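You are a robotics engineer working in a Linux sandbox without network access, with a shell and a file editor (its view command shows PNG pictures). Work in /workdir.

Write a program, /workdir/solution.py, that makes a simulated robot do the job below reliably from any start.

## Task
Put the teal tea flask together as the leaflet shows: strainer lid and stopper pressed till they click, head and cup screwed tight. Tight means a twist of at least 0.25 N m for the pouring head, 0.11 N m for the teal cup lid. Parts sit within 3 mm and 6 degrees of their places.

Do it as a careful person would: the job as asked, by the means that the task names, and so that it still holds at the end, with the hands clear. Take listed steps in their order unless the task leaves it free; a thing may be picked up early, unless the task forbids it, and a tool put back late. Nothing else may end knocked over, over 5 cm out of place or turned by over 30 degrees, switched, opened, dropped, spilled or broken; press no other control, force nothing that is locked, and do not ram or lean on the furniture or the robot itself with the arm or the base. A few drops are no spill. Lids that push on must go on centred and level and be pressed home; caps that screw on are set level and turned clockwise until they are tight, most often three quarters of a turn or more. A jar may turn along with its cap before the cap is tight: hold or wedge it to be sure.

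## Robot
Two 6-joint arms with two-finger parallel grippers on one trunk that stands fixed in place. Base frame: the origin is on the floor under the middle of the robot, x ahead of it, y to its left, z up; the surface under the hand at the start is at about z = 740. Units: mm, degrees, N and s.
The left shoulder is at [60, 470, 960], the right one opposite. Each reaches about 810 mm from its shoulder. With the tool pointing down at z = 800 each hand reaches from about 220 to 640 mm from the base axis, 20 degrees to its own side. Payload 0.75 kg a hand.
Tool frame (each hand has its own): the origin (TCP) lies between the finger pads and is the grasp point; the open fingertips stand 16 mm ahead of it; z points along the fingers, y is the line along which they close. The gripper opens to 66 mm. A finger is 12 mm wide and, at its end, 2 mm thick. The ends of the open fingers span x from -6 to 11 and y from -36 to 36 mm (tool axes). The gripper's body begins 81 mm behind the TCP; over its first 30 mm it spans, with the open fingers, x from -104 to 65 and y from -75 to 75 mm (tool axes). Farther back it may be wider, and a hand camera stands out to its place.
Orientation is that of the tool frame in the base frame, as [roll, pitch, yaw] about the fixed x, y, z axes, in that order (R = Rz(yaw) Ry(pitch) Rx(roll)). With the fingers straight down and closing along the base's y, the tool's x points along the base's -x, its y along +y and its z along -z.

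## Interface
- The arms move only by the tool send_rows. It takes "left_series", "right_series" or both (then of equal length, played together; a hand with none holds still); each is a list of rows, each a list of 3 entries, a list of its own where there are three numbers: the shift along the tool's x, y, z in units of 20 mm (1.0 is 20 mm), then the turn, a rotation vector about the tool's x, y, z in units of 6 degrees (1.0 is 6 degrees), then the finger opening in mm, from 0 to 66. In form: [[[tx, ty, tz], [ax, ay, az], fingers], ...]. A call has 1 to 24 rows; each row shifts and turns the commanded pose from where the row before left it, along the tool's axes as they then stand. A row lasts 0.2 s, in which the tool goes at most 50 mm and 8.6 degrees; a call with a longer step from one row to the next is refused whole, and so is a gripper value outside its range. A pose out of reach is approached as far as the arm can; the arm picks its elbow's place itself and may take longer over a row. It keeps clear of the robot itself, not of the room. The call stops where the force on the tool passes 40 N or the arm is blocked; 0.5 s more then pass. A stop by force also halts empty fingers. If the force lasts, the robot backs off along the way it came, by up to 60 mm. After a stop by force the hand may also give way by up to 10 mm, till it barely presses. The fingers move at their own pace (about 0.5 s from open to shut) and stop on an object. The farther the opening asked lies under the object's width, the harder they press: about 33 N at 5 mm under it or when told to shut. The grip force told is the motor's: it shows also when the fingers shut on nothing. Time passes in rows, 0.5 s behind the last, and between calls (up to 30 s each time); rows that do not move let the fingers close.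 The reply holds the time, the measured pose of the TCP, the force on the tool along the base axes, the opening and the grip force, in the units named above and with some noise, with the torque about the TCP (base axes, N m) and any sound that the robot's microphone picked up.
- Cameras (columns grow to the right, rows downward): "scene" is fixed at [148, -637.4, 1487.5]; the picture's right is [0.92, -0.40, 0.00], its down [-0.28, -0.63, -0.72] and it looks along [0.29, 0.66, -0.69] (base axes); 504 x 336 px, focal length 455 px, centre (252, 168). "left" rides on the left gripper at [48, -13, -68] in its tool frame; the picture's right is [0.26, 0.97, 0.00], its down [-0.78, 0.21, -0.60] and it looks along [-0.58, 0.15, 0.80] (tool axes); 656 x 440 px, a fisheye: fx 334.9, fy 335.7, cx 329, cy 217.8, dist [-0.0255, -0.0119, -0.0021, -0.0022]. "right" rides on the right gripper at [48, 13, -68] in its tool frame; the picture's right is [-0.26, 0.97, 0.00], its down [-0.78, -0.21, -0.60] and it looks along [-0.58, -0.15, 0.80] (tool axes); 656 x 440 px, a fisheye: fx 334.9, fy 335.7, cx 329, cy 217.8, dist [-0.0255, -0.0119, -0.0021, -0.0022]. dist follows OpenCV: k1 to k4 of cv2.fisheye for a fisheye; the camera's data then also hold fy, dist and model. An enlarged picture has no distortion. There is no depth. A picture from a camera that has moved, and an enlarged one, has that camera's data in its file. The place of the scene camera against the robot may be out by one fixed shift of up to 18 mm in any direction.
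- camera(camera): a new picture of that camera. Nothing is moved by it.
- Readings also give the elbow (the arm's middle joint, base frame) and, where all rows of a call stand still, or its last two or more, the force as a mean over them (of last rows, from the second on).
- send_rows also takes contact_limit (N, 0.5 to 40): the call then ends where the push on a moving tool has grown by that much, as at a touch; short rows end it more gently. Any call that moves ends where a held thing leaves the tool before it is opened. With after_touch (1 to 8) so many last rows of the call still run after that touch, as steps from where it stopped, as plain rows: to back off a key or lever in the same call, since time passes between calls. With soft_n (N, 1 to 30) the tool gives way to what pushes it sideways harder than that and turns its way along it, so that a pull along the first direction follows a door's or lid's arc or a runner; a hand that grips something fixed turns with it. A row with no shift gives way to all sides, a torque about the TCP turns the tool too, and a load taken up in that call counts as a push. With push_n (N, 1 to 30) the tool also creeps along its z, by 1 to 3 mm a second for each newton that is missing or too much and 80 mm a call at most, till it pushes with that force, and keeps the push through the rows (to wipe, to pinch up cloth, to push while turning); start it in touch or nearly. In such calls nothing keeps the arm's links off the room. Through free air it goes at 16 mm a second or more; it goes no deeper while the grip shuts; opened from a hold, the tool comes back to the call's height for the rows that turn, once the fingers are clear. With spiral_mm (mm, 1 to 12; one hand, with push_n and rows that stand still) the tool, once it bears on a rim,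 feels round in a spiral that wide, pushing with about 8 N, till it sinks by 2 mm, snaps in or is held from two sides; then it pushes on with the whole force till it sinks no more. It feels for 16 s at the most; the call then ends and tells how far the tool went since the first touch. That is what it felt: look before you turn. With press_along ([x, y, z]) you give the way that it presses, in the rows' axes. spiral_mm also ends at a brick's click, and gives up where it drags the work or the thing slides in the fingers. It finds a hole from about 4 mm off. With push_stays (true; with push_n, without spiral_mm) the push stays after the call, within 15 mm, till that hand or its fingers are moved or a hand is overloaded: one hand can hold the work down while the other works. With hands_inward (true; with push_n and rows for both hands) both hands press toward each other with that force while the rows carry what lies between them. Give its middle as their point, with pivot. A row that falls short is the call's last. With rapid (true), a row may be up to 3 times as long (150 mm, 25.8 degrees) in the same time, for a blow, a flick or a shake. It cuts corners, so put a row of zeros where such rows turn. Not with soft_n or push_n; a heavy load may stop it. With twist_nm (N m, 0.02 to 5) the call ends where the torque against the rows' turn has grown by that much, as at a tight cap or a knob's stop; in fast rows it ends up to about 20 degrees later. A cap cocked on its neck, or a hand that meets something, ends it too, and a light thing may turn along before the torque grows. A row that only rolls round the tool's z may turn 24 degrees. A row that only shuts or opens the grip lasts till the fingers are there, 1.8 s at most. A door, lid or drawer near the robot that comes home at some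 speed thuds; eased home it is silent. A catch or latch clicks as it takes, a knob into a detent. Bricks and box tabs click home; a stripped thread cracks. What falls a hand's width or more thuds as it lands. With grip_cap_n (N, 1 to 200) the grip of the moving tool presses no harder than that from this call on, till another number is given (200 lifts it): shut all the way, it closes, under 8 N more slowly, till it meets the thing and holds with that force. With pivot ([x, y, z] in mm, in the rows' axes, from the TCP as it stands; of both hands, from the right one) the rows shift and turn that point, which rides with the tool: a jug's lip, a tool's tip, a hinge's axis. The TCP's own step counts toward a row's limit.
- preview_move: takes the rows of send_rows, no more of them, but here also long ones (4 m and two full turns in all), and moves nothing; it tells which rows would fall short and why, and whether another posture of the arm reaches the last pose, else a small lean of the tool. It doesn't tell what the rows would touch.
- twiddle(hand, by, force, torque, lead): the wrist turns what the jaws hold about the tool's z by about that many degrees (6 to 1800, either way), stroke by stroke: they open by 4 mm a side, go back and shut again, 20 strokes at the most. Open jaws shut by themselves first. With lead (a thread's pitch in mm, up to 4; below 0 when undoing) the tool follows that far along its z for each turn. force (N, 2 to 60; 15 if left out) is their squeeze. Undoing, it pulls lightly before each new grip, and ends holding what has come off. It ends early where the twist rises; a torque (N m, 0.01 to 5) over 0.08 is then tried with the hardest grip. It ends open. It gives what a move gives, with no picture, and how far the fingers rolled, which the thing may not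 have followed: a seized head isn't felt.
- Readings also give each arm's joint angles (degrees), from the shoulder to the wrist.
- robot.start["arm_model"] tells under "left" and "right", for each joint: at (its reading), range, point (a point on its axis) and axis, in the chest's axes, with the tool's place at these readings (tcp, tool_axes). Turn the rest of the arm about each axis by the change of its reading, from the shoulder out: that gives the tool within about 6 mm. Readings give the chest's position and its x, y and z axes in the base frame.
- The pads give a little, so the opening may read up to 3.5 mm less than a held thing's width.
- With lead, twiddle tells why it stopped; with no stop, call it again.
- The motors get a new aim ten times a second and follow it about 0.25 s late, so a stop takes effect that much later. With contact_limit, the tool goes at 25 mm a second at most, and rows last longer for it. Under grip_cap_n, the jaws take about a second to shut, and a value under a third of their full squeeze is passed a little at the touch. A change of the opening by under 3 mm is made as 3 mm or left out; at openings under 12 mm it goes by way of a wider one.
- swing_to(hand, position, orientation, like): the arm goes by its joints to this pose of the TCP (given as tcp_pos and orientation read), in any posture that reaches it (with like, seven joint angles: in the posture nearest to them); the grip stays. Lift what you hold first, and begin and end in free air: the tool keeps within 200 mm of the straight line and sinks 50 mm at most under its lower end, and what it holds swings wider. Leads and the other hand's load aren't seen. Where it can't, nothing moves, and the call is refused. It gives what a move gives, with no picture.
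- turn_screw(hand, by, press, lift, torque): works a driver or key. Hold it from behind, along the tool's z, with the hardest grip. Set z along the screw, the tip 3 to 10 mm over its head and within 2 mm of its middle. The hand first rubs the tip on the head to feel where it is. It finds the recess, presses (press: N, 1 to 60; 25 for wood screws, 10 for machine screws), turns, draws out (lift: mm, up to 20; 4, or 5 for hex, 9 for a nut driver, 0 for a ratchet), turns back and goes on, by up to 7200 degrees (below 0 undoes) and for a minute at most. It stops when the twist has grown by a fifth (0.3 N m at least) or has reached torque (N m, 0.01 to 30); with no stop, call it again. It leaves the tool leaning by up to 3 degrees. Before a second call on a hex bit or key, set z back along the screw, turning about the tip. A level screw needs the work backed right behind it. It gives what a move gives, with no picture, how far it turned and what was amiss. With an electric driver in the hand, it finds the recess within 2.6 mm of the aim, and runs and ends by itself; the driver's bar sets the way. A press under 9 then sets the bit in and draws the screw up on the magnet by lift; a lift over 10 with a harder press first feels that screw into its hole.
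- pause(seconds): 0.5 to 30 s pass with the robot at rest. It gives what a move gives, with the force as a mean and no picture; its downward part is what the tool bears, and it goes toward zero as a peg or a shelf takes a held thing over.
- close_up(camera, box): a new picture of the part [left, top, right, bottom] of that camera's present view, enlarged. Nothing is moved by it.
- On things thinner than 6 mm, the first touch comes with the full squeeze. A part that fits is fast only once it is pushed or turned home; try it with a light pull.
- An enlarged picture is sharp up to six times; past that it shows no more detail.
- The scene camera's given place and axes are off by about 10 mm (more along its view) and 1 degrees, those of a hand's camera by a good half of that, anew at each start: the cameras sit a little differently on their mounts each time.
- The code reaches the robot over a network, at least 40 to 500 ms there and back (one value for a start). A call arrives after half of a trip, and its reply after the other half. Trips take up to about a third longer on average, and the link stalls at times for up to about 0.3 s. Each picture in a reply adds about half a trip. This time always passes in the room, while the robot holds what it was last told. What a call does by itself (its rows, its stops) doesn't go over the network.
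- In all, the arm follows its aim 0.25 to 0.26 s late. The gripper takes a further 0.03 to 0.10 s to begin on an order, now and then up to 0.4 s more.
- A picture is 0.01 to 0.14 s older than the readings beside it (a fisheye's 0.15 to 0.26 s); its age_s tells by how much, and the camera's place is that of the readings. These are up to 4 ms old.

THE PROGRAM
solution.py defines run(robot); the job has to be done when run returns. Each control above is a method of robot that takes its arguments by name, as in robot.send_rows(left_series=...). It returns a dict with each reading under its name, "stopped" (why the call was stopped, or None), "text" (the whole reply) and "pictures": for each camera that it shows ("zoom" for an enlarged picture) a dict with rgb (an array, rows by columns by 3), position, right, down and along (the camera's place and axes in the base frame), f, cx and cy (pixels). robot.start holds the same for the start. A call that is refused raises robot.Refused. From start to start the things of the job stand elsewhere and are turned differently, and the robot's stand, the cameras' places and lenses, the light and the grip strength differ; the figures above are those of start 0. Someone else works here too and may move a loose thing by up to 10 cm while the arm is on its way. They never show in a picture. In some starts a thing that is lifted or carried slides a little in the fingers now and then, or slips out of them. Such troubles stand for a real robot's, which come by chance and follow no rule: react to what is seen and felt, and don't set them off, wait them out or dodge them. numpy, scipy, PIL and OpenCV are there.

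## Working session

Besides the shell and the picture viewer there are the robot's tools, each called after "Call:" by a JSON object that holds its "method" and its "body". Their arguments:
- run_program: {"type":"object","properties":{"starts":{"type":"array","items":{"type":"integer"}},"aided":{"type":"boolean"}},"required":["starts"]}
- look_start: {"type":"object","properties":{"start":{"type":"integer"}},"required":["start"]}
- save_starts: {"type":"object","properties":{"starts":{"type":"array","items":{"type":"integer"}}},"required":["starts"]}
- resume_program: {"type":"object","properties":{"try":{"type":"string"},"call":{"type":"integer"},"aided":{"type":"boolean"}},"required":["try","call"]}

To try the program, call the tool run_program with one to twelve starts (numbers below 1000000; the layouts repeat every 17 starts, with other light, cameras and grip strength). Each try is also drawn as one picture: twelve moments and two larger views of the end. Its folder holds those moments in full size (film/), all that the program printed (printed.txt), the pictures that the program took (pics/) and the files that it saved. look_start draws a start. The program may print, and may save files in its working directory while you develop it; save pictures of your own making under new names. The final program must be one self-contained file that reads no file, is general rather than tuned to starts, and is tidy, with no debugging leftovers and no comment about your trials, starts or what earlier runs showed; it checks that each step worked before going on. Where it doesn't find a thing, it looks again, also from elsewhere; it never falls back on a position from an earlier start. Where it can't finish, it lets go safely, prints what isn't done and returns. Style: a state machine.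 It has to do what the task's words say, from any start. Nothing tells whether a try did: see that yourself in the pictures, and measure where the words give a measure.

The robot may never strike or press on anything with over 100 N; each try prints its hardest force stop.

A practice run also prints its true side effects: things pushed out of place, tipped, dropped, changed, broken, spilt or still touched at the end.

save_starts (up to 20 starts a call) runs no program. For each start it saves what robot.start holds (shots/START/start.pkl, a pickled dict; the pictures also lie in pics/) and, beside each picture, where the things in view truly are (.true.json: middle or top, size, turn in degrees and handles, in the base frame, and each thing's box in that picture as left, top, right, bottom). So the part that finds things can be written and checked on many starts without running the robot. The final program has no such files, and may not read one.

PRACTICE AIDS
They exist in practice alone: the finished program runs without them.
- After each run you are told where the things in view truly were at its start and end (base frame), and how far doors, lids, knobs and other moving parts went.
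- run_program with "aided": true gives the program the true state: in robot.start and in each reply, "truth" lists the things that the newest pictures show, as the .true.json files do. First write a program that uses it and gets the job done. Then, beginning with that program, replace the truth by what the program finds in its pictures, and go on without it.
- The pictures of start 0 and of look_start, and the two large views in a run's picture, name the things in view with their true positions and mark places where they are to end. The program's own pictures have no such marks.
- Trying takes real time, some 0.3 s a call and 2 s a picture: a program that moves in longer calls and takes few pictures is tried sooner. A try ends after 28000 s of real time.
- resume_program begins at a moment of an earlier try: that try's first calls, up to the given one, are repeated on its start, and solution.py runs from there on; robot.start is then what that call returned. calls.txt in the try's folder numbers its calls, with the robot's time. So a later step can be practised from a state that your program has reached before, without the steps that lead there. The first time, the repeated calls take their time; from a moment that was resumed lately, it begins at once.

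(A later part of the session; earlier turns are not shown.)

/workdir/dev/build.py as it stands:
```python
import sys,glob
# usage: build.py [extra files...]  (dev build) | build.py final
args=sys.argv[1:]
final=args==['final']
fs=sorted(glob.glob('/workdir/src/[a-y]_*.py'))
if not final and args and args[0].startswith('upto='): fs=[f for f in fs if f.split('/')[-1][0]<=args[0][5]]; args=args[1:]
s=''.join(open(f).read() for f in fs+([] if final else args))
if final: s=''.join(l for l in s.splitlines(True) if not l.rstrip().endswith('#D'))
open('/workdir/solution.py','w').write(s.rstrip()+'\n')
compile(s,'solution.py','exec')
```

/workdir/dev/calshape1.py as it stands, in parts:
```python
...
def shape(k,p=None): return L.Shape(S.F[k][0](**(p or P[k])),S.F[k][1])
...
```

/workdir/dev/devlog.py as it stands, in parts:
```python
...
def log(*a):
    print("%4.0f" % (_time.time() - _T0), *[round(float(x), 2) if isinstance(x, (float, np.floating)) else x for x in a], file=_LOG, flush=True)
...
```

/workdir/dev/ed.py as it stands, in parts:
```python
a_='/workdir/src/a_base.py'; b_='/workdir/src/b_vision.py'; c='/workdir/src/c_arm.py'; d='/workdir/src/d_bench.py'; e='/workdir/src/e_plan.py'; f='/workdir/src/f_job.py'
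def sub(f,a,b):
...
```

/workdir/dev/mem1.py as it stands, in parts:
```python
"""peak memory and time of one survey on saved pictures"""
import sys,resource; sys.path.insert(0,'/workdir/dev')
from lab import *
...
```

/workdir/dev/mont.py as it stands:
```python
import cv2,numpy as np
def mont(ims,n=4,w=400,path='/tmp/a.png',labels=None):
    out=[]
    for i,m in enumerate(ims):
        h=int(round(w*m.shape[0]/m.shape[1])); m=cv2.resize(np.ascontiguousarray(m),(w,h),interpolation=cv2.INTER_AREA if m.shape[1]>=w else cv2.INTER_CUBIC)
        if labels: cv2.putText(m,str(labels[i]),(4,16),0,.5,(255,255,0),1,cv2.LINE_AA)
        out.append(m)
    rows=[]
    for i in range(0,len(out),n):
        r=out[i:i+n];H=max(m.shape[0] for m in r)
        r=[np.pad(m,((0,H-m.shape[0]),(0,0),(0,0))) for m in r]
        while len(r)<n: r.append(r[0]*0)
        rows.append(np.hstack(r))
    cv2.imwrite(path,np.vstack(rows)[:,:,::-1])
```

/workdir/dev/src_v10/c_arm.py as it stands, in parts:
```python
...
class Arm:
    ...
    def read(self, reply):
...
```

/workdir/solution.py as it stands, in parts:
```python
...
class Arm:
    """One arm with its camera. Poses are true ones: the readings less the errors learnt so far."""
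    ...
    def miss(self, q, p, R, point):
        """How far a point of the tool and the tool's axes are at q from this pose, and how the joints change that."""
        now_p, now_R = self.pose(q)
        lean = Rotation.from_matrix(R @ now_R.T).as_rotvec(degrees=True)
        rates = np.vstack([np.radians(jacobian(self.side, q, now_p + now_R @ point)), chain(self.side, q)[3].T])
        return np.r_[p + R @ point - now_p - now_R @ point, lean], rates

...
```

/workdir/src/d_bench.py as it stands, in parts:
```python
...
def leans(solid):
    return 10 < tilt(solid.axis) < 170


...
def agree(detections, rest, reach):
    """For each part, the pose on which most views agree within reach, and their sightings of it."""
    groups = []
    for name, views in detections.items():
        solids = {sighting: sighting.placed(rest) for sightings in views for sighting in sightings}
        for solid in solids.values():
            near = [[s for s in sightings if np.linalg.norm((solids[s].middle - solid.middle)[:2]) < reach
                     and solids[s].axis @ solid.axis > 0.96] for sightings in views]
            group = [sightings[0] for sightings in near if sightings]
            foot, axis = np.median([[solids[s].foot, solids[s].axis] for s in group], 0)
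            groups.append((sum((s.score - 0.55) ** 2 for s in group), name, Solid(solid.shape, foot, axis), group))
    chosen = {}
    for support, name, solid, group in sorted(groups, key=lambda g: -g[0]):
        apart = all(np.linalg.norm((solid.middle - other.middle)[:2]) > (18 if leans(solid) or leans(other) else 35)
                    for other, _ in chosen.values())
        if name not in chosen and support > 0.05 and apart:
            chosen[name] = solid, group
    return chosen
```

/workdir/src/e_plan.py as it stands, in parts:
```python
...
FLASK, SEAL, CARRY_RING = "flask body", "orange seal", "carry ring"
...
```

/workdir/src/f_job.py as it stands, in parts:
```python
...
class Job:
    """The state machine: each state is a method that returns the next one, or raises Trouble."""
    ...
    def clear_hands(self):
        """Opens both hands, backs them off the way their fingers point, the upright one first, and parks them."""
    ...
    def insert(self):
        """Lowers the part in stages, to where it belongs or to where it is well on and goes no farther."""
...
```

```bash
cd /workdir && grep -n "call .* survey\|DROP\|survey {" runs/054_start207/log.txt | cut -c1-260 | sed -n 1,12p; cat > dev/expS.py <<'EOF'


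RESUME = ["062_start224:127", "062_start228:240"]
def HACK(job, state):
    adv = Job.advance
    def advance(self):
        nxt = adv(self)
        if self.step <= 3: return nxt
        print("step made good"); self.clear_hands()
    Job.advance = advance
EOF
python3 dev/build.py dev/devlog.py dev/expS.py
```

```text
3:  15 -- call 10 survey
4: 150 survey {'strainer lid': (4, 426.0, 144.0), 'cup lid': (4, 403.0, -173.0), 'grip sleeve': (5, 307.0, 145.0), 'pouring head': (3, 471.0, 34.0), 'red stopper': (2, 383.0, -10.0), 'orange seal': (3, 508.0, 257.0), 'carry ring': (2, 481.0, 339.0), 'flask bod
84: 550 DROP orange seal how 2 [386.28 133.48 924.68]
88: 563 -- call 125 survey
89: 660 survey {'cup lid': (5, 404.0, -174.0), 'strainer lid': (5, 426.0, 143.0), 'pouring head': (3, 471.0, 33.0), 'red stopper': (2, 383.0, -11.0), 'carry ring': (2, 479.0, 337.0), 'leaf basket': (3, 378.0, -96.0), 'flask body': (2, 278.0, 16.0)}
90: 733 survey {'cup lid': (8, 404.0, -174.0), 'red stopper': (6, 383.0, -11.0), 'orange seal': (7, 420.0, 143.0, 16, 169), 'pouring head': (7, 471.0, 33.0), 'leaf basket': (7, 378.0, -96.0), 'carry ring': (4, 479.0, 336.0), 'flask body': (5, 279.0, 16.0)}
95: 742 -- call 179 survey
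96: 822 survey {'strainer lid': (5, 427.0, 142.0), 'red stopper': (4, 383.0, -12.0), 'cup lid': (4, 404.0, -174.0), 'pouring head': (3, 471.0, 32.0), 'carry ring': (3, 479.0, 335.0), 'leaf basket': (3, 379.0, -97.0), 'flask body': (2, 279.0, 16.0)}
97: 910 survey {'red stopper': (8, 382.0, -12.0), 'strainer lid': (9, 426.0, 142.0), 'cup lid': (7, 404.0, -174.0), 'pouring head': (7, 471.0, 32.0), 'carry ring': (5, 479.0, 335.0), 'leaf basket': (7, 378.0, -97.0), 'flask body': (5, 279.0, 15.0)}
103: 953 -- call 242 survey
104:1068 survey {'cup lid': (5, 404.0, -175.0), 'strainer lid': (4, 427.0, 142.0), 'pouring head': (4, 471.0, 32.0), 'red stopper': (2, 383.0, -12.0), 'carry ring': (2, 479.0, 335.0), 'flask body': (4, 279.0, 15.0), 'leaf basket': (3, 378.0, -96.0)}
105:1163 survey {'pouring head': (10, 471.0, 32.0), 'strainer lid': (9, 426.0, 142.0), 'cup lid': (8, 403.0, -175.0), 'red stopper': (6, 382.0, -12.0), 'flask body': (7, 279.0, 15.0), 'carry ring': (3, 479.0, 335.0), 'leaf basket': (6, 378.0, -96.0)}
```

Call:
{"method": "resume_program", "body": {"try": "062_start224", "call": 127}}

```text
start 224: the program ran to its end; ended at 451 s after 138 calls; force stops 0; side effects: none; picture: runs/063_start224/film.png
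truly, at the start (base frame, mm): teal flask body middle [503.0, -98.0, 802.0], turned 137.0 degrees; grip sleeve middle [306.0, 143.0, 765.0], turned 79.0 degrees; orange seal middle [505.0, 257.0, 754.0], turned -72.0 degrees; carry ring middle [474.0, 352.0, 755.0], turned 108.0 degrees; leaf basket middle [378.0, -97.0, 770.0], turned 15.0 degrees; strainer lid middle [424.0, 143.0, 750.0], turned 48.0 degrees; pouring head middle [470.0, 34.0, 764.0], turned 165.0 degrees; red stopper middle [382.0, -12.0, 749.0], turned 107.0 degrees; teal cup lid middle [405.0, -174.0, 765.0], turned -23.0 degrees; ring rest middle [488.0, 310.0, 746.0], turned -72.0 degrees
truly, at the end (base frame, mm): teal flask body middle [280.0, 16.0, 802.0], turned 164.0 degrees; grip sleeve middle [280.0, 16.0, 775.0], turned 36.0 degrees; orange seal middle [280.0, 17.0, 842.0], turned 156.0 degrees; carry ring middle [279.0, 30.0, 847.0], turned 94.0 degrees; leaf basket middle [378.0, -97.0, 770.0], turned 15.0 degrees; strainer lid middle [421.0, 144.0, 750.0], turned 54.0 degrees; pouring head middle [470.0, 34.0, 764.0], turned 165.0 degrees; red stopper middle [382.0, -12.0, 749.0], turned 107.0 degrees; teal cup lid middle [405.0, -174.0, 765.0], turned -23.0 degrees; ring rest middle [488.0, 310.0, 746.0], turned -72.0 degrees
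step made good
```

Call:
{"method": "resume_program", "body": {"try": "062_start228", "call": 240}}

```text
start 228: the program ran to its end; ended at 560 s after 74 calls; force stops 0; side effects: none; picture: runs/064_start228/film.png
truly, at the start (base frame, mm): teal flask body middle [547.0, -208.0, 802.0], turned 63.0 degrees; grip sleeve middle [556.0, 148.0, 765.0], turned 6.0 degrees; orange seal middle [440.0, 121.0, 754.0], turned -88.0 degrees; carry ring middle [437.0, 220.0, 755.0], turned 92.0 degrees; leaf basket middle [408.0, 25.0, 770.0], turned 85.0 degrees; strainer lid middle [531.0, 14.0, 750.0], turned -149.0 degrees; pouring head middle [335.0, 146.0, 764.0], turned 107.0 degrees; red stopper middle [471.0, -63.0, 749.0], turned 100.0 degrees; teal cup lid middle [250.0, -17.0, 765.0], turned -164.0 degrees; ring rest middle [438.0, 176.0, 746.0], turned -88.0 degrees
truly, at the end (base frame, mm): teal flask body middle [276.0, -40.0, 802.0], turned 128.0 degrees; grip sleeve middle [276.0, -40.0, 775.0], turned -52.0 degrees; orange seal middle [276.0, -40.0, 842.0], turned -98.0 degrees; carry ring middle [268.0, -29.0, 847.0], turned 121.0 degrees; leaf basket middle [408.0, 25.0, 770.0], turned 85.0 degrees; strainer lid middle [531.0, 14.0, 750.0], turned -149.0 degrees; pouring head middle [335.0, 146.0, 764.0], turned 107.0 degrees; red stopper middle [471.0, -63.0, 749.0], turned 100.0 degrees; teal cup lid middle [399.0, -280.0, 765.0], turned 60.0 degrees; ring rest middle [438.0, 176.0, 746.0], turned -88.0 degrees
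step made good
```

```bash
cd /workdir && python3 - <<'EOF'
p='src/d_bench.py'; s=open(p).read()
old='''        if name not in chosen and support > 0.05 and apart:
'''
new='''        if name not in chosen and support > 0.05 and (apart or name == SEAL and leans(solid)):    # it may ring a part
'''
assert old in s; s=s.replace(old,new); open(p,'w').write(s)
EOF
sed -i 's/^RESUME = .*/RESUME = ["054_start207:179"]/' dev/expS.py; python3 dev/build.py dev/devlog.py dev/expS.py
```

```text
(no output)
```

Call:
{"method": "resume_program", "body": {"try": "054_start207", "call": 179}}

```text
start 207: the program ran to its end; ended at 511 s after 119 calls; force stops 0; side effects: none; picture: runs/065_start207/film.png
truly, at the start (base frame, mm): teal flask body middle [503.0, -98.0, 802.0], turned 137.0 degrees; grip sleeve middle [306.0, 143.0, 765.0], turned 79.0 degrees; orange seal middle [505.0, 257.0, 754.0], turned -72.0 degrees; carry ring middle [474.0, 352.0, 755.0], turned 108.0 degrees; leaf basket middle [378.0, -97.0, 770.0], turned 15.0 degrees; strainer lid middle [424.0, 143.0, 750.0], turned 48.0 degrees; pouring head middle [470.0, 34.0, 764.0], turned 165.0 degrees; red stopper middle [382.0, -12.0, 749.0], turned 107.0 degrees; teal cup lid middle [405.0, -174.0, 765.0], turned -23.0 degrees; ring rest middle [488.0, 310.0, 746.0], turned -72.0 degrees; leaflet middle [737.0, 8.0, 873.0], turned -86.0 degrees
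truly, at the end (base frame, mm): teal flask body middle [278.0, 14.0, 802.0], turned 170.0 degrees; grip sleeve middle [278.0, 14.0, 775.0], turned 35.0 degrees; orange seal middle [279.0, 15.0, 842.0], turned -80.0 degrees; carry ring middle [277.0, 28.0, 847.0], turned 93.0 degrees; leaf basket middle [378.0, -97.0, 770.0], turned 15.0 degrees; strainer lid middle [414.0, 143.0, 750.0], turned 78.0 degrees; pouring head middle [470.0, 34.0, 764.0], turned 165.0 degrees; red stopper middle [382.0, -12.0, 749.0], turned 107.0 degrees; teal cup lid middle [405.0, -174.0, 765.0], turned -23.0 degrees; ring rest middle [485.0, 307.0, 746.0], turned -73.0 degrees
step made good
```

```bash
cd /workdir && python3 dev/build.py final && python3 dev/lint.py; grep -n -i -E "run [0-9]|start [0-9]|trial|debug|#D|log\(|shot\(|keep\(|open\(|pickle|truth" solution.py; grep -n "#" solution.py | cut -c1-150; wc -l solution.py
```

```text
undefined set()
unused set()
367:        red, green, blue = 2 * np.log(self.sample(self.project(points)[None])[0].T)
699:            grey = cv2.GaussianBlur(np.log(picture["rgb"].sum(2, dtype=np.float32) + 30), (0, 0), view.f / 130)
37:# ---------------------------------------------------------------- kinematics
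137:# -------------------------------------------------------------------- shapes
296:# -------------------------------------------------------------------- vision
299:FIT_STAGES = ((14, 6), (10, 4), (8, 2.5), (5, 1.5), (4, 1), (3, 0.7))    # reach and softness in pixels
440:# ---------------------------------------------------------------------- arms
443:TIPS = np.array([3.3, 0.0, 16.0])       # the point between the fingertips, in the tool frame
444:STIFFNESS = np.array([100.0, 280, 230, 80, 100, 10])    # N m for each radian
449:# One finger, y counted from its gripping face: the corners of its tip, then points farther back.
486:        self.errors = np.zeros(11)      # six joint offsets, three sags, two leans of the tool
487:        self.mount = np.zeros(6)        # how the camera sits off its given place
546:    # moving
656:    # looking
722:# ------------------------------------------------------- what stands where
802:# For each part a circle on its surface (radius, height), and its colour there against the table's.
808:# The tilts at which a part may come to rest when it has fallen.
909:        if name not in chosen and support > 0.05 and (apart or name == SEAL and leans(solid)):    # it may ring a part
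914:# ------------------------------------------------------------------ planning
916:# tips: height of the fingertips on the part; width: what they grip there, with so many newtons; wall: how far
917:# beside its axis they grip. Then three heights of its underside over the table: where it meets the flask,
918:# where it is let go and where it belongs.
931:# Rings, and the slope at which they are hooked over the neck.
933:# Parts that click: the opening of the fingers that press them, and the height of the face that they press on.
935:# Caps: the twist in N m that makes them tight, and the grips with which they are run down and tightened.
939:# Ways in which a part may lie cocked on the neck: how much lower, how far aside and how steeply.
941:# Where a fallen part is gripped across: the height on its axis, and its width there.
947:GAP = 55.0              # the room that a part needs round its axis where it is put down
948:STAND_EDGE = 184.0      # a low hand has to stay this far ahead of the robot's middle
951:# R: the tool's axes; point: the point of the tool that comes to this height on the part's axis.
1023:    # It is stood up, else laid on its side, else left upside down; the lid drops upright from a steep tilt.
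1025:    tilts.append((0, 180, 300))     # at the worst it is left to settle by itself
1110:                if name == SEAL:    # it is best pinched at its high side
1150:                    if not upright:     # it will be taken again from its top end, and not over the robot's stand
1191:            if ORDER[step] in layout.solids:    # a part that no grip brings there is put nearer first
1198:# ----------------------------------------------------------------------- job
1200:# Poses of the left hand from which the table is searched: x, y, z, yaw and pitch.
1204:TRIES = 7       # troubles at one step of the job before it is given up
1205:ERRANDS = 16    # how often parts may be moved about on the table in all
1217:        self.doubtful = set()   # parts that may have fallen over
1219:        self.errand = None      # a part that is being moved on the table
1220:        self.held = None        # the part in the fingers, in the tool frame
1221:        self.top = None         # the part that has been laid on the flask
1223:    # what is known
1261:        def merit(candidate):   # the stopper's outline is the same either way up, but not its height
1306:        if self.name == SEAL:   # it springs back
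1309:    # getting about
1442:    # states
1603:        p[2] += max(TABLE + rim + 0.2 - (p + FINGER[:3] @ R.T)[:, 2].min(), 0)     # the inner finger stays over the rim
1689:            return self.advance     # the carry ring takes it down
1834:        except Exception as trouble:    # whatever has gone wrong, the hands must still let go safely
1835 solution.py
```

```bash
cd /workdir && python3 - <<'EOF'
p='src/d_bench.py'; s=open(p).read()
old='''        if name not in chosen and support > 0.05 and (apart or name == SEAL and leans(solid)):    # it may ring a part
'''
new='''        fallen_seal = name == SEAL and leans(solid)     # it may lie round another part
        if name not in chosen and support > 0.05 and (apart or fallen_seal):
'''
assert old in s; s=s.replace(old,new); open(p,'w').write(s)
EOF
python3 dev/build.py final && python3 dev/lint.py && rm -rf dev/src_v10 && cp -r src dev/src_v10 && cp solution.py dev/final_v10.py && md5sum solution.py; tail -14 solution.py
```

```text
undefined set()
unused set()
869fd202a0c7144741afabd406b7c71b  solution.py
        """The state that follows a trouble."""
        print(f"Trouble: {trouble}")
        self.doubtful.update([self.errand] if self.errand else ORDER[self.step:][:1])
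        return self.again(self.align if isinstance(trouble, Caught) and self.troubles % 3 < 2 else self.recover)


def run(robot):
    job = Job(robot)
    state = job.prepare
    while state:
        try:
            state = state()
        except Exception as trouble:    # whatever has gone wrong, the hands must still let go safely
            state = job.after(trouble)
```

Call:
{"method": "run_program", "body": {"starts": [140,141,142,143,144,145,146,147,148,149]}}

```text
start 140: the program ran to its end; ended at 1557 s after 698 calls; force stops 0; side effects: none; picture: runs/066_start140/film.png
truly, at the start (base frame, mm): teal flask body middle [322.0, 65.0, 802.0], turned -32.0 degrees; grip sleeve middle [441.0, 128.0, 765.0], turned 5.0 degrees; orange seal middle [478.0, 230.0, 754.0], turned -89.0 degrees; carry ring middle [477.0, 330.0, 755.0], turned 91.0 degrees; leaf basket middle [563.0, 31.0, 770.0], turned -64.0 degrees; strainer lid middle [358.0, 439.0, 750.0], turned -22.0 degrees; pouring head middle [378.0, -49.0, 764.0], turned -18.0 degrees; red stopper middle [558.0, -73.0, 749.0], turned 132.0 degrees; teal cup lid middle [459.0, -284.0, 765.0], turned -71.0 degrees; ring rest middle [478.0, 285.0, 746.0], turned -89.0 degrees
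truly, at the end (base frame, mm): teal flask body middle [303.0, 73.0, 802.0], turned -23.0 degrees; grip sleeve middle [303.0, 73.0, 775.0], turned -1.0 degrees; orange seal middle [321.0, 281.0, 742.0], turned -123.0 degrees; carry ring middle [477.0, 338.0, 755.0], turned 90.0 degrees; leaf basket middle [563.0, 31.0, 770.0], turned -64.0 degrees; strainer lid middle [358.0, 439.0, 750.0], turned -22.0 degrees; pouring head middle [378.0, -49.0, 764.0], turned -18.0 degrees; red stopper middle [558.0, -73.0, 749.0], turned 132.0 degrees; teal cup lid middle [459.0, -284.0, 765.0], turned -71.0 degrees; ring rest middle [477.0, 295.0, 746.0], turned -91.0 degrees
Trouble: the left hand doesn't get to its place
Trouble: the left hand doesn't get to its place
Trouble: the fingers didn't close on the orange seal
Trouble: the left hand doesn't get to its place
Trouble: the left hand doesn't get to its place
Trouble: the fingers didn't close on the orange seal
Trouble: the left hand doesn't get to its place
Not done: orange seal, carry ring, leaf basket, strainer lid, pouring head, red stopper, cup lid

start 141: the program ran to its end; ended at 1697 s after 938 calls; force stops 0; side effects: none; picture: runs/066_start141/film.png
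truly, at the start (base frame, mm): teal flask body middle [528.0, -294.0, 802.0], turned 85.0 degrees; grip sleeve middle [431.0, -78.0, 765.0], turned 158.0 degrees; orange seal middle [339.0, 118.0, 754.0], turned -81.0 degrees; carry ring middle [323.0, 217.0, 755.0], turned 99.0 degrees; leaf basket middle [566.0, -179.0, 770.0], turned -111.0 degrees; strainer lid middle [591.0, 164.0, 750.0], turned -112.0 degrees; pouring head middle [443.0, 76.0, 764.0], turned 31.0 degrees; red stopper middle [446.0, -270.0, 749.0], turned -58.0 degrees; teal cup lid middle [313.0, -236.0, 765.0], turned 22.0 degrees; ring rest middle [330.0, 173.0, 746.0], turned -81.0 degrees; leaflet middle [754.0, -116.0, 873.0], turned -82.0 degrees
truly, at the end (base frame, mm): teal flask body middle [271.0, 20.0, 802.0], turned 151.0 degrees; grip sleeve middle [271.0, 20.0, 775.0], turned -173.0 degrees; orange seal middle [271.0, 21.0, 842.0], turned 161.0 degrees; carry ring middle [276.0, 34.0, 847.0], turned 71.0 degrees; pouring head middle [271.0, 20.0, 874.0], turned 4.0 degrees; red stopper middle [271.0, 20.0, 902.0], turned -26.0 degrees; teal cup lid middle [271.0, 20.0, 892.0], turned -84.0 degrees; ring rest middle [330.0, 173.0, 746.0], turned -81.0 degrees
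Trouble: the right arm was stopped in row 8 (right hand): the held thing left the tool; the commanded pose is now the measured one
Trouble: the right arm was stopped in row 1 (right hand): the held thing left the tool; the commanded pose is now the measured one
Trouble: a part isn't where it was last seen
Trouble: the right arm was stopped (right hand): the held thing left the tool; the commanded pose is now the measured one
Trouble: the left arm was stopped in row 9 (left hand): the held thing left the tool; the commanded pose is now the measured one
The strainer lid has clicked.
The pouring head is tight at 0.41 N m.
The red stopper has clicked.
Trouble: the right arm was stopped in row 8 (right hand): the held thing left the tool; the commanded pose is now the measured one
The cup lid is tight at 0.32 N m.
The flask is put together.

start 142: the program ran to its end; ended at 870 s after 517 calls; force stops 0; side effects: none; picture: runs/066_start142/film.png
truly, at the start (base frame, mm): teal flask body middle [456.0, 87.0, 802.0], turned 6.0 degrees; grip sleeve middle [455.0, -52.0, 765.0], turned 169.0 degrees; orange seal middle [521.0, 309.0, 754.0], turned -92.0 degrees; carry ring middle [524.0, 408.0, 755.0], turned 88.0 degrees; leaf basket middle [327.0, -11.0, 770.0], turned -3.0 degrees; strainer lid middle [588.0, 111.0, 750.0], turned -174.0 degrees; pouring head middle [383.0, 191.0, 764.0], turned 151.0 degrees; red stopper middle [543.0, -41.0, 749.0], turned 9.0 degrees; teal cup lid middle [563.0, -159.0, 765.0], turned -152.0 degrees; leaflet middle [739.0, 55.0, 873.0], turned -87.0 degrees; ring rest middle [523.0, 364.0, 746.0], turned -92.0 degrees
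truly, at the end (base frame, mm): teal flask body middle [286.0, 67.0, 802.0], turned -26.0 degrees; grip sleeve middle [286.0, 67.0, 775.0], turned 177.0 degrees; orange seal middle [286.0, 66.0, 842.0], turned -110.0 degrees; carry ring middle [279.0, 79.0, 847.0], turned 118.0 degrees; strainer lid middle [286.0, 67.0, 879.0], turned 113.0 degrees; pouring head middle [286.0, 67.0, 874.0], turned 115.0 degrees; red stopper middle [286.0, 67.0, 902.0], turned 43.0 degrees; teal cup lid middle [286.0, 67.0, 892.0], turned 82.0 degrees; ring rest middle [523.0, 364.0, 746.0], turned -92.0 degrees
The strainer lid has clicked.
The pouring head is tight at 0.44 N m.
The red stopper has clicked.
The cup lid is tight at 0.32 N m.
The flask is put together.

start 143: the program ran to its end; ended at 972 s after 530 calls; force stops 0; side effects: none; picture: runs/066_start143/film.png
truly, at the start (base frame, mm): teal flask body middle [547.0, -208.0, 802.0], turned 63.0 degrees; grip sleeve middle [556.0, 148.0, 765.0], turned 6.0 degrees; orange seal middle [440.0, 121.0, 754.0], turned -88.0 degrees; carry ring middle [437.0, 220.0, 755.0], turned 92.0 degrees; leaf basket middle [408.0, 25.0, 770.0], turned 85.0 degrees; strainer lid middle [531.0, 14.0, 750.0], turned -149.0 degrees; pouring head middle [334.0, 147.0, 764.0], turned 107.0 degrees; red stopper middle [471.0, -63.0, 749.0], turned 100.0 degrees; teal cup lid middle [250.0, -17.0, 765.0], turned -164.0 degrees; ring rest middle [438.0, 176.0, 746.0], turned -88.0 degrees
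truly, at the end (base frame, mm): teal flask body middle [275.0, -42.0, 802.0], turned 118.0 degrees; grip sleeve middle [275.0, -42.0, 775.0], turned -62.0 degrees; orange seal middle [274.0, -42.0, 842.0], turned -102.0 degrees; carry ring middle [276.0, -28.0, 847.0], turned 84.0 degrees; leaf basket middle [275.0, -42.0, 844.0], turned 59.0 degrees; strainer lid middle [275.0, -42.0, 879.0], turned 178.0 degrees; pouring head middle [275.0, -42.0, 874.0], turned 77.0 degrees; red stopper middle [275.0, -42.0, 902.0], turned 122.0 degrees; teal cup lid middle [275.0, -42.0, 892.0], turned -93.0 degrees; ring rest middle [439.0, 175.0, 746.0], turned -88.0 degrees
The strainer lid has clicked.
The pouring head is tight at 0.44 N m.
The red stopper has clicked.
The cup lid is tight at 0.30 N m.
The flask is put together.

start 144: the program ran to its end; ended at 1132 s after 625 calls; force stops 0; side effects: none; picture: runs/066_start144/film.png
truly, at the start (base frame, mm): teal flask body middle [389.0, 59.0, 802.0], turned 66.0 degrees; grip sleeve middle [567.0, 7.0, 765.0], turned 174.0 degrees; orange seal middle [482.0, 155.0, 754.0], turned -62.0 degrees; carry ring middle [435.0, 243.0, 755.0], turned 118.0 degrees; leaf basket middle [542.0, -93.0, 770.0], turned 130.0 degrees; strainer lid middle [484.0, 10.0, 750.0], turned -62.0 degrees; pouring head middle [371.0, -206.0, 764.0], turned -165.0 degrees; red stopper middle [549.0, -381.0, 749.0], turned 58.0 degrees; teal cup lid middle [481.0, -185.0, 765.0], turned 129.0 degrees; ring rest middle [456.0, 203.0, 746.0], turned -62.0 degrees
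truly, at the end (base frame, mm): teal flask body middle [316.0, -20.0, 802.0], turned 44.0 degrees; grip sleeve middle [315.0, -20.0, 775.0], turned 141.0 degrees; orange seal middle [315.0, -20.0, 842.0], turned -78.0 degrees; carry ring middle [314.0, -6.0, 847.0], turned 95.0 degrees; pouring head middle [316.0, -20.0, 874.0], turned -163.0 degrees; teal cup lid middle [316.0, -20.0, 892.0], turned -23.0 degrees; ring rest middle [456.0, 203.0, 746.0], turned -62.0 degrees
Trouble: a part isn't where it was last seen
The strainer lid has clicked.
The pouring head is tight at 0.42 N m.
The red stopper has clicked.
The cup lid is tight at 0.30 N m.
The flask is put together.

start 145: the program ran to its end; ended at 962 s after 573 calls; force stops 0; side effects: none; picture: runs/066_start145/film.png
truly, at the start (base frame, mm): teal flask body middle [453.0, -16.0, 802.0], turned -51.0 degrees; grip sleeve middle [306.0, 237.0, 765.0], turned -168.0 degrees; orange seal middle [525.0, 195.0, 754.0], turned -68.0 degrees; carry ring middle [488.0, 287.0, 755.0], turned 112.0 degrees; leaf basket middle [615.0, -141.0, 770.0], turned 141.0 degrees; strainer lid middle [377.0, 79.0, 750.0], turned 108.0 degrees; pouring head middle [320.0, -311.0, 764.0], turned -46.0 degrees; red stopper middle [547.0, 81.0, 749.0], turned 174.0 degrees; teal cup lid middle [332.0, 0.0, 765.0], turned -96.0 degrees; ring rest middle [505.0, 246.0, 746.0], turned -68.0 degrees
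truly, at the end (base frame, mm): teal flask body middle [280.0, -25.0, 802.0], turned -64.0 degrees; grip sleeve middle [280.0, -25.0, 775.0], turned 171.0 degrees; orange seal middle [280.0, -26.0, 842.0], turned -64.0 degrees; carry ring middle [278.0, -10.0, 847.0], turned 99.0 degrees; leaf basket middle [280.0, -25.0, 844.0], turned 177.0 degrees; strainer lid middle [280.0, -25.0, 879.0], turned 4.0 degrees; pouring head middle [280.0, -25.0, 874.0], turned -13.0 degrees; red stopper middle [280.0, -25.0, 902.0], turned 106.0 degrees; teal cup lid middle [280.0, -25.0, 892.0], turned 73.0 degrees; ring rest middle [505.0, 246.0, 746.0], turned -68.0 degrees
Trouble: a part isn't where it was last seen
The strainer lid has clicked.
The pouring head is tight at 0.44 N m.
The red stopper has clicked.
The cup lid is tight at 0.28 N m.
The flask is put together.

start 146: the program ran to its end; ended at 1005 s after 577 calls; force stops 0; side effects: none; picture: runs/066_start146/film.png
truly, at the start (base frame, mm): teal flask body middle [420.0, -100.0, 802.0], turned -138.0 degrees; grip sleeve middle [569.0, -24.0, 765.0], turned 42.0 degrees; orange seal middle [466.0, 267.0, 754.0], turned -80.0 degrees; carry ring middle [449.0, 365.0, 755.0], turned 100.0 degrees; leaf basket middle [584.0, 378.0, 770.0], turned -170.0 degrees; strainer lid middle [307.0, 215.0, 750.0], turned -9.0 degrees; pouring head middle [389.0, 5.0, 764.0], turned -106.0 degrees; red stopper middle [446.0, 167.0, 749.0], turned 178.0 degrees; teal cup lid middle [583.0, -297.0, 765.0], turned -103.0 degrees; ring rest middle [457.0, 321.0, 746.0], turned -80.0 degrees; leaflet middle [766.0, 85.0, 873.0], turned -101.0 degrees
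truly, at the end (base frame, mm): teal flask body middle [280.0, -44.0, 802.0], turned 69.0 degrees; grip sleeve middle [280.0, -44.0, 775.0], turned 69.0 degrees; orange seal middle [281.0, -45.0, 842.0], turned -110.0 degrees; carry ring middle [280.0, -30.0, 847.0], turned 89.0 degrees; leaf basket middle [280.0, -44.0, 844.0], turned 132.0 degrees; strainer lid middle [280.0, -44.0, 879.0], turned -25.0 degrees; pouring head middle [280.0, -44.0, 874.0], turned -101.0 degrees; red stopper middle [280.0, -44.0, 902.0], turned 148.0 degrees; teal cup lid middle [280.0, -44.0, 892.0], turned 121.0 degrees; ring rest middle [457.0, 321.0, 746.0], turned -80.0 degrees
Trouble: the right arm was stopped (right hand): the held thing left the tool; the commanded pose is now the measured one
The strainer lid has clicked.
The pouring head is tight at 0.41 N m.
The red stopper has clicked.
The cup lid is tight at 0.29 N m.
The flask is put together.

start 147: the program ran to its end; ended at 909 s after 543 calls; force stops 0; side effects: none; picture: runs/066_start147/film.png
truly, at the start (base frame, mm): teal flask body middle [481.0, 32.0, 802.0], turned 98.0 degrees; grip sleeve middle [313.0, 344.0, 765.0], turned -25.0 degrees; orange seal middle [461.0, 323.0, 754.0], turned -103.0 degrees; carry ring middle [483.0, 420.0, 755.0], turned 77.0 degrees; leaf basket middle [608.0, 109.0, 770.0], turned 99.0 degrees; strainer lid middle [319.0, 150.0, 750.0], turned -154.0 degrees; pouring head middle [297.0, -152.0, 764.0], turned 173.0 degrees; red stopper middle [367.0, -3.0, 749.0], turned -51.0 degrees; teal cup lid middle [465.0, 150.0, 765.0], turned -3.0 degrees; ring rest middle [473.0, 377.0, 746.0], turned -103.0 degrees; leaflet middle [768.0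, 159.0, 873.0], turned -97.0 degrees
truly, at the end (base frame, mm): teal flask body middle [337.0, 7.0, 802.0], turned 88.0 degrees; grip sleeve middle [337.0, 7.0, 775.0], turned -53.0 degrees; orange seal middle [337.0, 7.0, 842.0], turned -131.0 degrees; carry ring middle [349.0, -1.0, 847.0], turned -35.0 degrees; pouring head middle [337.0, 7.0, 874.0], turned -134.0 degrees; teal cup lid middle [337.0, 7.0, 892.0], turned 152.0 degrees; ring rest middle [473.0, 377.0, 746.0], turned -103.0 degrees
The strainer lid has clicked.
The pouring head is tight at 0.44 N m.
The red stopper has clicked.
The cup lid is tight at 0.32 N m.
The flask is put together.

start 148: the program ran to its end; ended at 1163 s after 593 calls; force stops 0; side effects: none; picture: runs/066_start148/film.png
truly, at the start (base frame, mm): teal flask body middle [353.0, 187.0, 802.0], turned 28.0 degrees; grip sleeve middle [617.0, 410.0, 765.0], turned 173.0 degrees; orange seal middle [506.0, 253.0, 754.0], turned -55.0 degrees; carry ring middle [449.0, 335.0, 755.0], turned 125.0 degrees; leaf basket middle [452.0, 173.0, 770.0], turned 179.0 degrees; strainer lid middle [345.0, 408.0, 750.0], turned -65.0 degrees; pouring head middle [474.0, 70.0, 764.0], turned 152.0 degrees; red stopper middle [551.0, 79.0, 749.0], turned -177.0 degrees; teal cup lid middle [503.0, -55.0, 765.0], turned 151.0 degrees; ring rest middle [474.0, 298.0, 746.0], turned -55.0 degrees
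truly, at the end (base frame, mm): teal flask body middle [338.0, 1.0, 802.0], turned 8.0 degrees; grip sleeve middle [338.0, 1.0, 775.0], turned 121.0 degrees; orange seal middle [338.0, 2.0, 842.0], turned -37.0 degrees; carry ring middle [337.0, 16.0, 847.0], turned 93.0 degrees; leaf basket middle [338.0, 2.0, 844.0], turned 160.0 degrees; strainer lid middle [338.0, 2.0, 879.0], turned -115.0 degrees; pouring head middle [338.0, 1.0, 874.0], turned 148.0 degrees; teal cup lid middle [338.0, 1.0, 892.0], turned -22.0 degrees; ring rest middle [474.0, 298.0, 746.0], turned -55.0 degrees
Trouble: a part isn't where it was last seen
The strainer lid has clicked.
The pouring head is tight at 0.43 N m.
The red stopper has clicked.
The cup lid is tight at 0.28 N m.
The flask is put together.

start 149: the program ran to its end; ended at 1238 s after 649 calls; force stops 0; side effects: none; picture: runs/066_start149/film.png
truly, at the start (base frame, mm): teal flask body middle [494.0, -5.0, 802.0], turned -46.0 degrees; grip sleeve middle [495.0, 222.0, 765.0], turned 126.0 degrees; orange seal middle [378.0, 139.0, 754.0], turned -76.0 degrees; carry ring middle [354.0, 236.0, 755.0], turned 104.0 degrees; leaf basket middle [523.0, -261.0, 770.0], turned -136.0 degrees; strainer lid middle [441.0, -178.0, 750.0], turned 115.0 degrees; pouring head middle [267.0, 18.0, 764.0], turned -13.0 degrees; red stopper middle [552.0, -118.0, 749.0], turned 0.0 degrees; teal cup lid middle [258.0, -245.0, 765.0], turned -11.0 degrees; ring rest middle [365.0, 192.0, 746.0], turned -76.0 degrees; leaflet middle [731.0, -132.0, 873.0], turned -81.0 degrees
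truly, at the end (base frame, mm): teal flask body middle [280.0, 21.0, 802.0], turned -33.0 degrees; grip sleeve middle [280.0, 21.0, 775.0], turned 80.0 degrees; carry ring middle [280.0, 36.0, 847.0], turned 86.0 degrees; pouring head middle [280.0, 21.0, 874.0], turned -23.0 degrees; red stopper middle [280.0, 21.0, 902.0], turned 62.0 degrees; teal cup lid middle [280.0, 21.0, 892.0], turned 62.0 degrees; ring rest middle [365.0, 192.0, 746.0], turned -76.0 degrees
Trouble: the left arm was stopped (left hand): the held thing left the tool; the commanded pose is now the measured one
Trouble: the orange seal isn't to be seen on the flask
The strainer lid has clicked.
The pouring head is tight at 0.44 N m.
The red stopper has clicked.
Trouble: the right arm was stopped in row 6 (right hand): the held thing left the tool; the commanded pose is now the measured one
The cup lid is tight at 0.32 N m.
The flask is put together.
```

```bash
cd /workdir; head -3 runs/066_start140/calls.txt | cut -c1-250; awk 'NR>=95 && NR<=175' runs/066_start140/calls.txt | cut -c1-110 | awk '{print $1,$2,$3,$4}' | column -c 200; ls runs/066_start140/pics | grep zoom | grep png | tr '\n' ' '
```

```text
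1 1.7 s swing_to
2 3.0 s send_rows
3 3.4 s close_up
003_zoom.png 005_zoom.png 009_zoom.png 012_zoom.png 053_zoom.png 056_zoom.png 062_zoom.png 068_zoom.png 075_zoom.png 081_zoom.png 085_zoom.png 096_zoom.png 097_zoom.png 101_zoom.png 102_zoom.png 110_zoom.png 124_zoom.png 130_zoom.png 134_zoom.png 145_zoom.png 146_zoom.png 150_zoom.png 151_zoom.png 155_zoom.png 180_zoom.png 186_zoom.png 191_zoom.png 256_zoom.png 258_zoom.png 279_zoom.png 280_zoom.png 283_zoom.png 284_zoom.png 289_zoom.png 312_zoom.png 317_zoom.png 322_zoom.png 362_zoom.png 365_zoom.png 417_zoom.png 419_zoom.png 432_zoom.png 434_zoom.png 437_zoom.png 438_zoom.png 443_zoom.png 466_zoom.png 471_zoom.png 476_zoom.png 538_zoom.png 541_zoom.png 555_zoom.png 556_zoom.png 559_zoom.png 560_zoom.png 567_zoom.png 592_zoom.png 598_zoom.png 603_zoom.png 641_zoom.png 643_zoom.png 692_zoom.png 694_zoom.png 710_zoom.png 711_zoom.png 714_zoom.png 715_zoom.png 719_zoom.png 742_zoom.png 747_zoom.png 752_zoom.png bash: column: command not found
```

View /workdir/runs/066_start140/film.png

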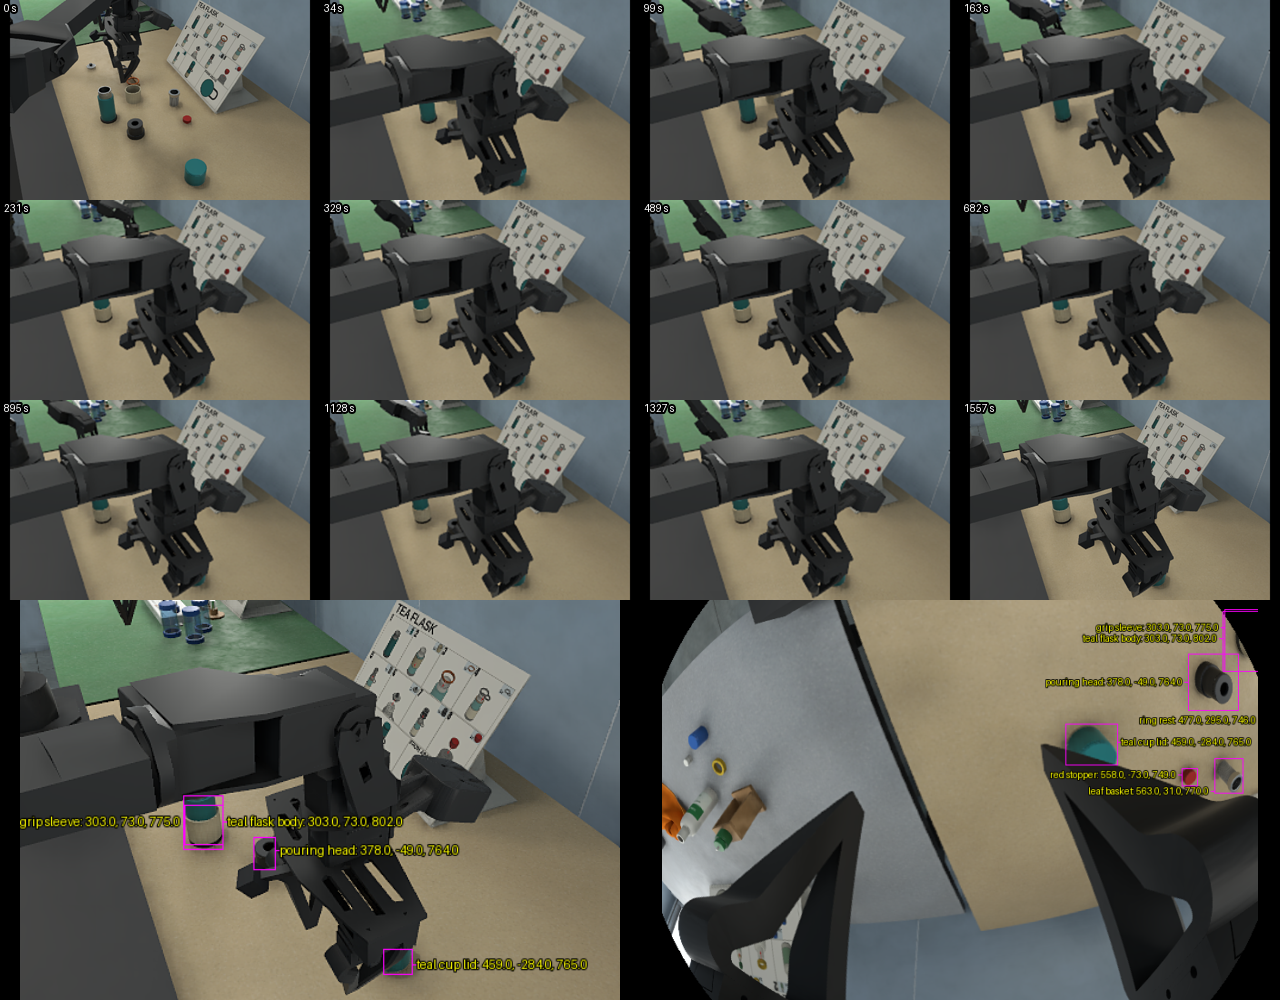

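```bash
cd /workdir && python3 - <<'EOF'
import sys; sys.path.insert(0,'/workdir/dev')
from mont import mont
import cv2
ims=[]
for n in (130,134,145,146,150,151,155,180,186,191,283,289,559,567,714,719):
    m=cv2.imread(f'/workdir/runs/066_start140/pics/{n:03d}_zoom.png')[:,:,::-1].copy(); S=max(m.shape[:2])
    cv2.putText(m,str(n),(6,40),0,1.4,(0,255,0),3); ims.append(cv2.copyMakeBorder(m,0,S-m.shape[0],0,S-m.shape[1],cv2.BORDER_CONSTANT))
mont(ims,6,300)
EOF
awk 'NR>=100 && NR<=190 {printf "%s:%s:%s  ", $1,$2,$4} END {print ""}' runs/066_start140/calls.txt
```

```text
100:202.2:send_rows  101:202.6:close_up  102:206.6:send_rows  103:208.2:swing_to  104:210.6:send_rows  105:211.8:send_rows  106:212.3:close_up  107:215.7:send_rows  108:217.8:send_rows  109:218.2:close_up  110:221.1:send_rows  111:223.2:send_rows  112:225.3:send_rows  113:228.4:send_rows  114:231.1:send_rows  115:233.5:send_rows  116:235.0:swing_to  117:236.7:send_rows  118:238.1:send_rows  119:238.4:close_up  120:239.2:close_up  121:242.5:send_rows  122:244.9:send_rows  123:245.3:close_up  124:246.1:close_up  125:248.7:send_rows  126:250.9:send_rows  127:253.1:send_rows  128:253.5:close_up  129:256.0:send_rows  130:258.1:send_rows  131:260.2:send_rows  132:262.3:send_rows  133:264.4:send_rows  134:266.5:send_rows  135:268.6:send_rows  136:270.7:send_rows  137:272.8:send_rows  138:274.9:send_rows  139:277.1:send_rows  140:279.1:send_rows  141:281.3:send_rows  142:283.4:send_rows  143:285.5:send_rows  144:287.6:send_rows  145:289.6:send_rows  146:292.9:send_rows  147:294.1:swing_to  148:297.4:send_rows  149:298.5:swing_to  150:298.9:close_up  151:307.6:send_rows  152:309.3:swing_to  153:311.8:send_rows  154:313.1:send_rows  155:313.5:close_up  156:316.7:send_rows  157:319.0:send_rows  158:320.3:send_rows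  159:323.4:send_rows  160:323.8:close_up  161:328.6:send_rows  162:330.7:send_rows  163:333.4:send_rows  164:335.1:swing_to  165:336.4:send_rows  166:338.4:swing_to  167:339.8:send_rows  168:340.1:camera  169:342.0:swing_to  170:343.5:send_rows  171:343.9:camera  172:347.5:swing_to  173:348.8:send_rows  174:349.2:camera  175:351.6:swing_to  176:352.9:send_rows  177:353.3:camera  178:355.3:swing_to  179:356.5:send_rows  180:358.5:swing_to  181:359.8:send_rows  182:360.2:camera  183:362.1:swing_to  184:363.4:send_rows  185:363.7:camera  186:367.4:swing_to  187:368.7:send_rows  188:369.1:camera  189:371.4:swing_to  190:372.7:send_rows  
```

View /tmp/a.png

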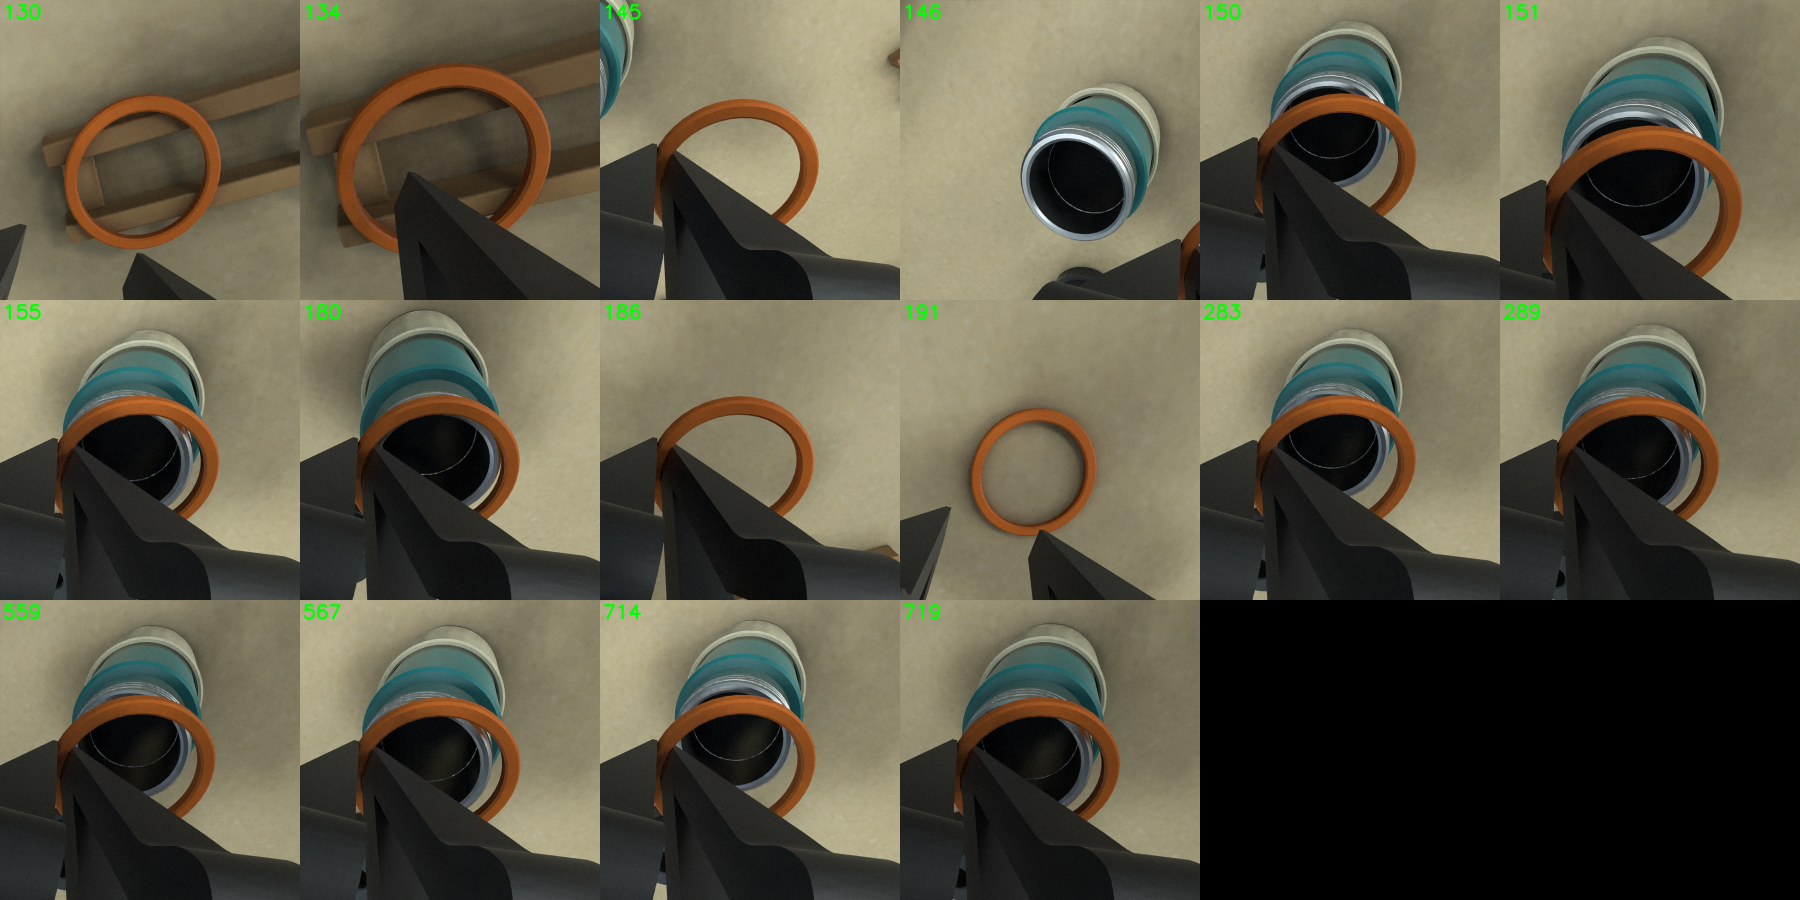

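```bash
cd /workdir && cat > dev/expU.py <<'EOF'


def HACK(job, state):
    after = Job.after
    def stop_after(self, trouble):
        nxt = after(self, trouble)
        if self.troubles >= 3: return None
        return nxt
    Job.after = stop_after
    adv = Job.advance
    def advance(self):
        nxt = adv(self)
        if self.step <= 3: return nxt
        print("rings are on"); self.clear_hands()
    Job.advance = advance
    plain = Arm.settle
    def settle(self, *a):
        try: return plain(self, *a)
        finally: log("   settled", self.miss(self.q, *a[:3])[0], "force", self.force, "aim-q", self.aim - self.q)
    Arm.settle = settle
EOF
python3 dev/build.py dev/devlog.py dev/expU.py
```

```text
(no output)
```

Call:
{"method": "run_program", "body": {"starts": [140]}}

```text
start 140: the program ran to its end; ended at 679 s after 321 calls; force stops 0; side effects: none; picture: runs/067_start140/film.png
truly, at the start (base frame, mm): teal flask body middle [322.0, 65.0, 802.0], turned -32.0 degrees; grip sleeve middle [441.0, 128.0, 765.0], turned 5.0 degrees; orange seal middle [478.0, 230.0, 754.0], turned -89.0 degrees; carry ring middle [477.0, 330.0, 755.0], turned 91.0 degrees; leaf basket middle [563.0, 31.0, 770.0], turned -64.0 degrees; strainer lid middle [358.0, 439.0, 750.0], turned -22.0 degrees; pouring head middle [378.0, -49.0, 764.0], turned -18.0 degrees; red stopper middle [558.0, -73.0, 749.0], turned 132.0 degrees; teal cup lid middle [459.0, -284.0, 765.0], turned -71.0 degrees; ring rest middle [478.0, 285.0, 746.0], turned -89.0 degrees
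truly, at the end (base frame, mm): teal flask body middle [305.0, 75.0, 802.0], turned -21.0 degrees; grip sleeve middle [305.0, 75.0, 775.0], turned 2.0 degrees; orange seal middle [320.0, 283.0, 742.0], turned -109.0 degrees; carry ring middle [477.0, 337.0, 755.0], turned 90.0 degrees; leaf basket middle [563.0, 31.0, 770.0], turned -64.0 degrees; pouring head middle [378.0, -49.0, 764.0], turned -18.0 degrees; red stopper middle [558.0, -73.0, 749.0], turned 132.0 degrees; teal cup lid middle [459.0, -284.0, 765.0], turned -71.0 degrees; ring rest middle [477.0, 294.0, 746.0], turned -91.0 degrees
Trouble: the left hand doesn't get to its place
Trouble: the left hand doesn't get to its place
Trouble: the fingers didn't close on the orange seal
```

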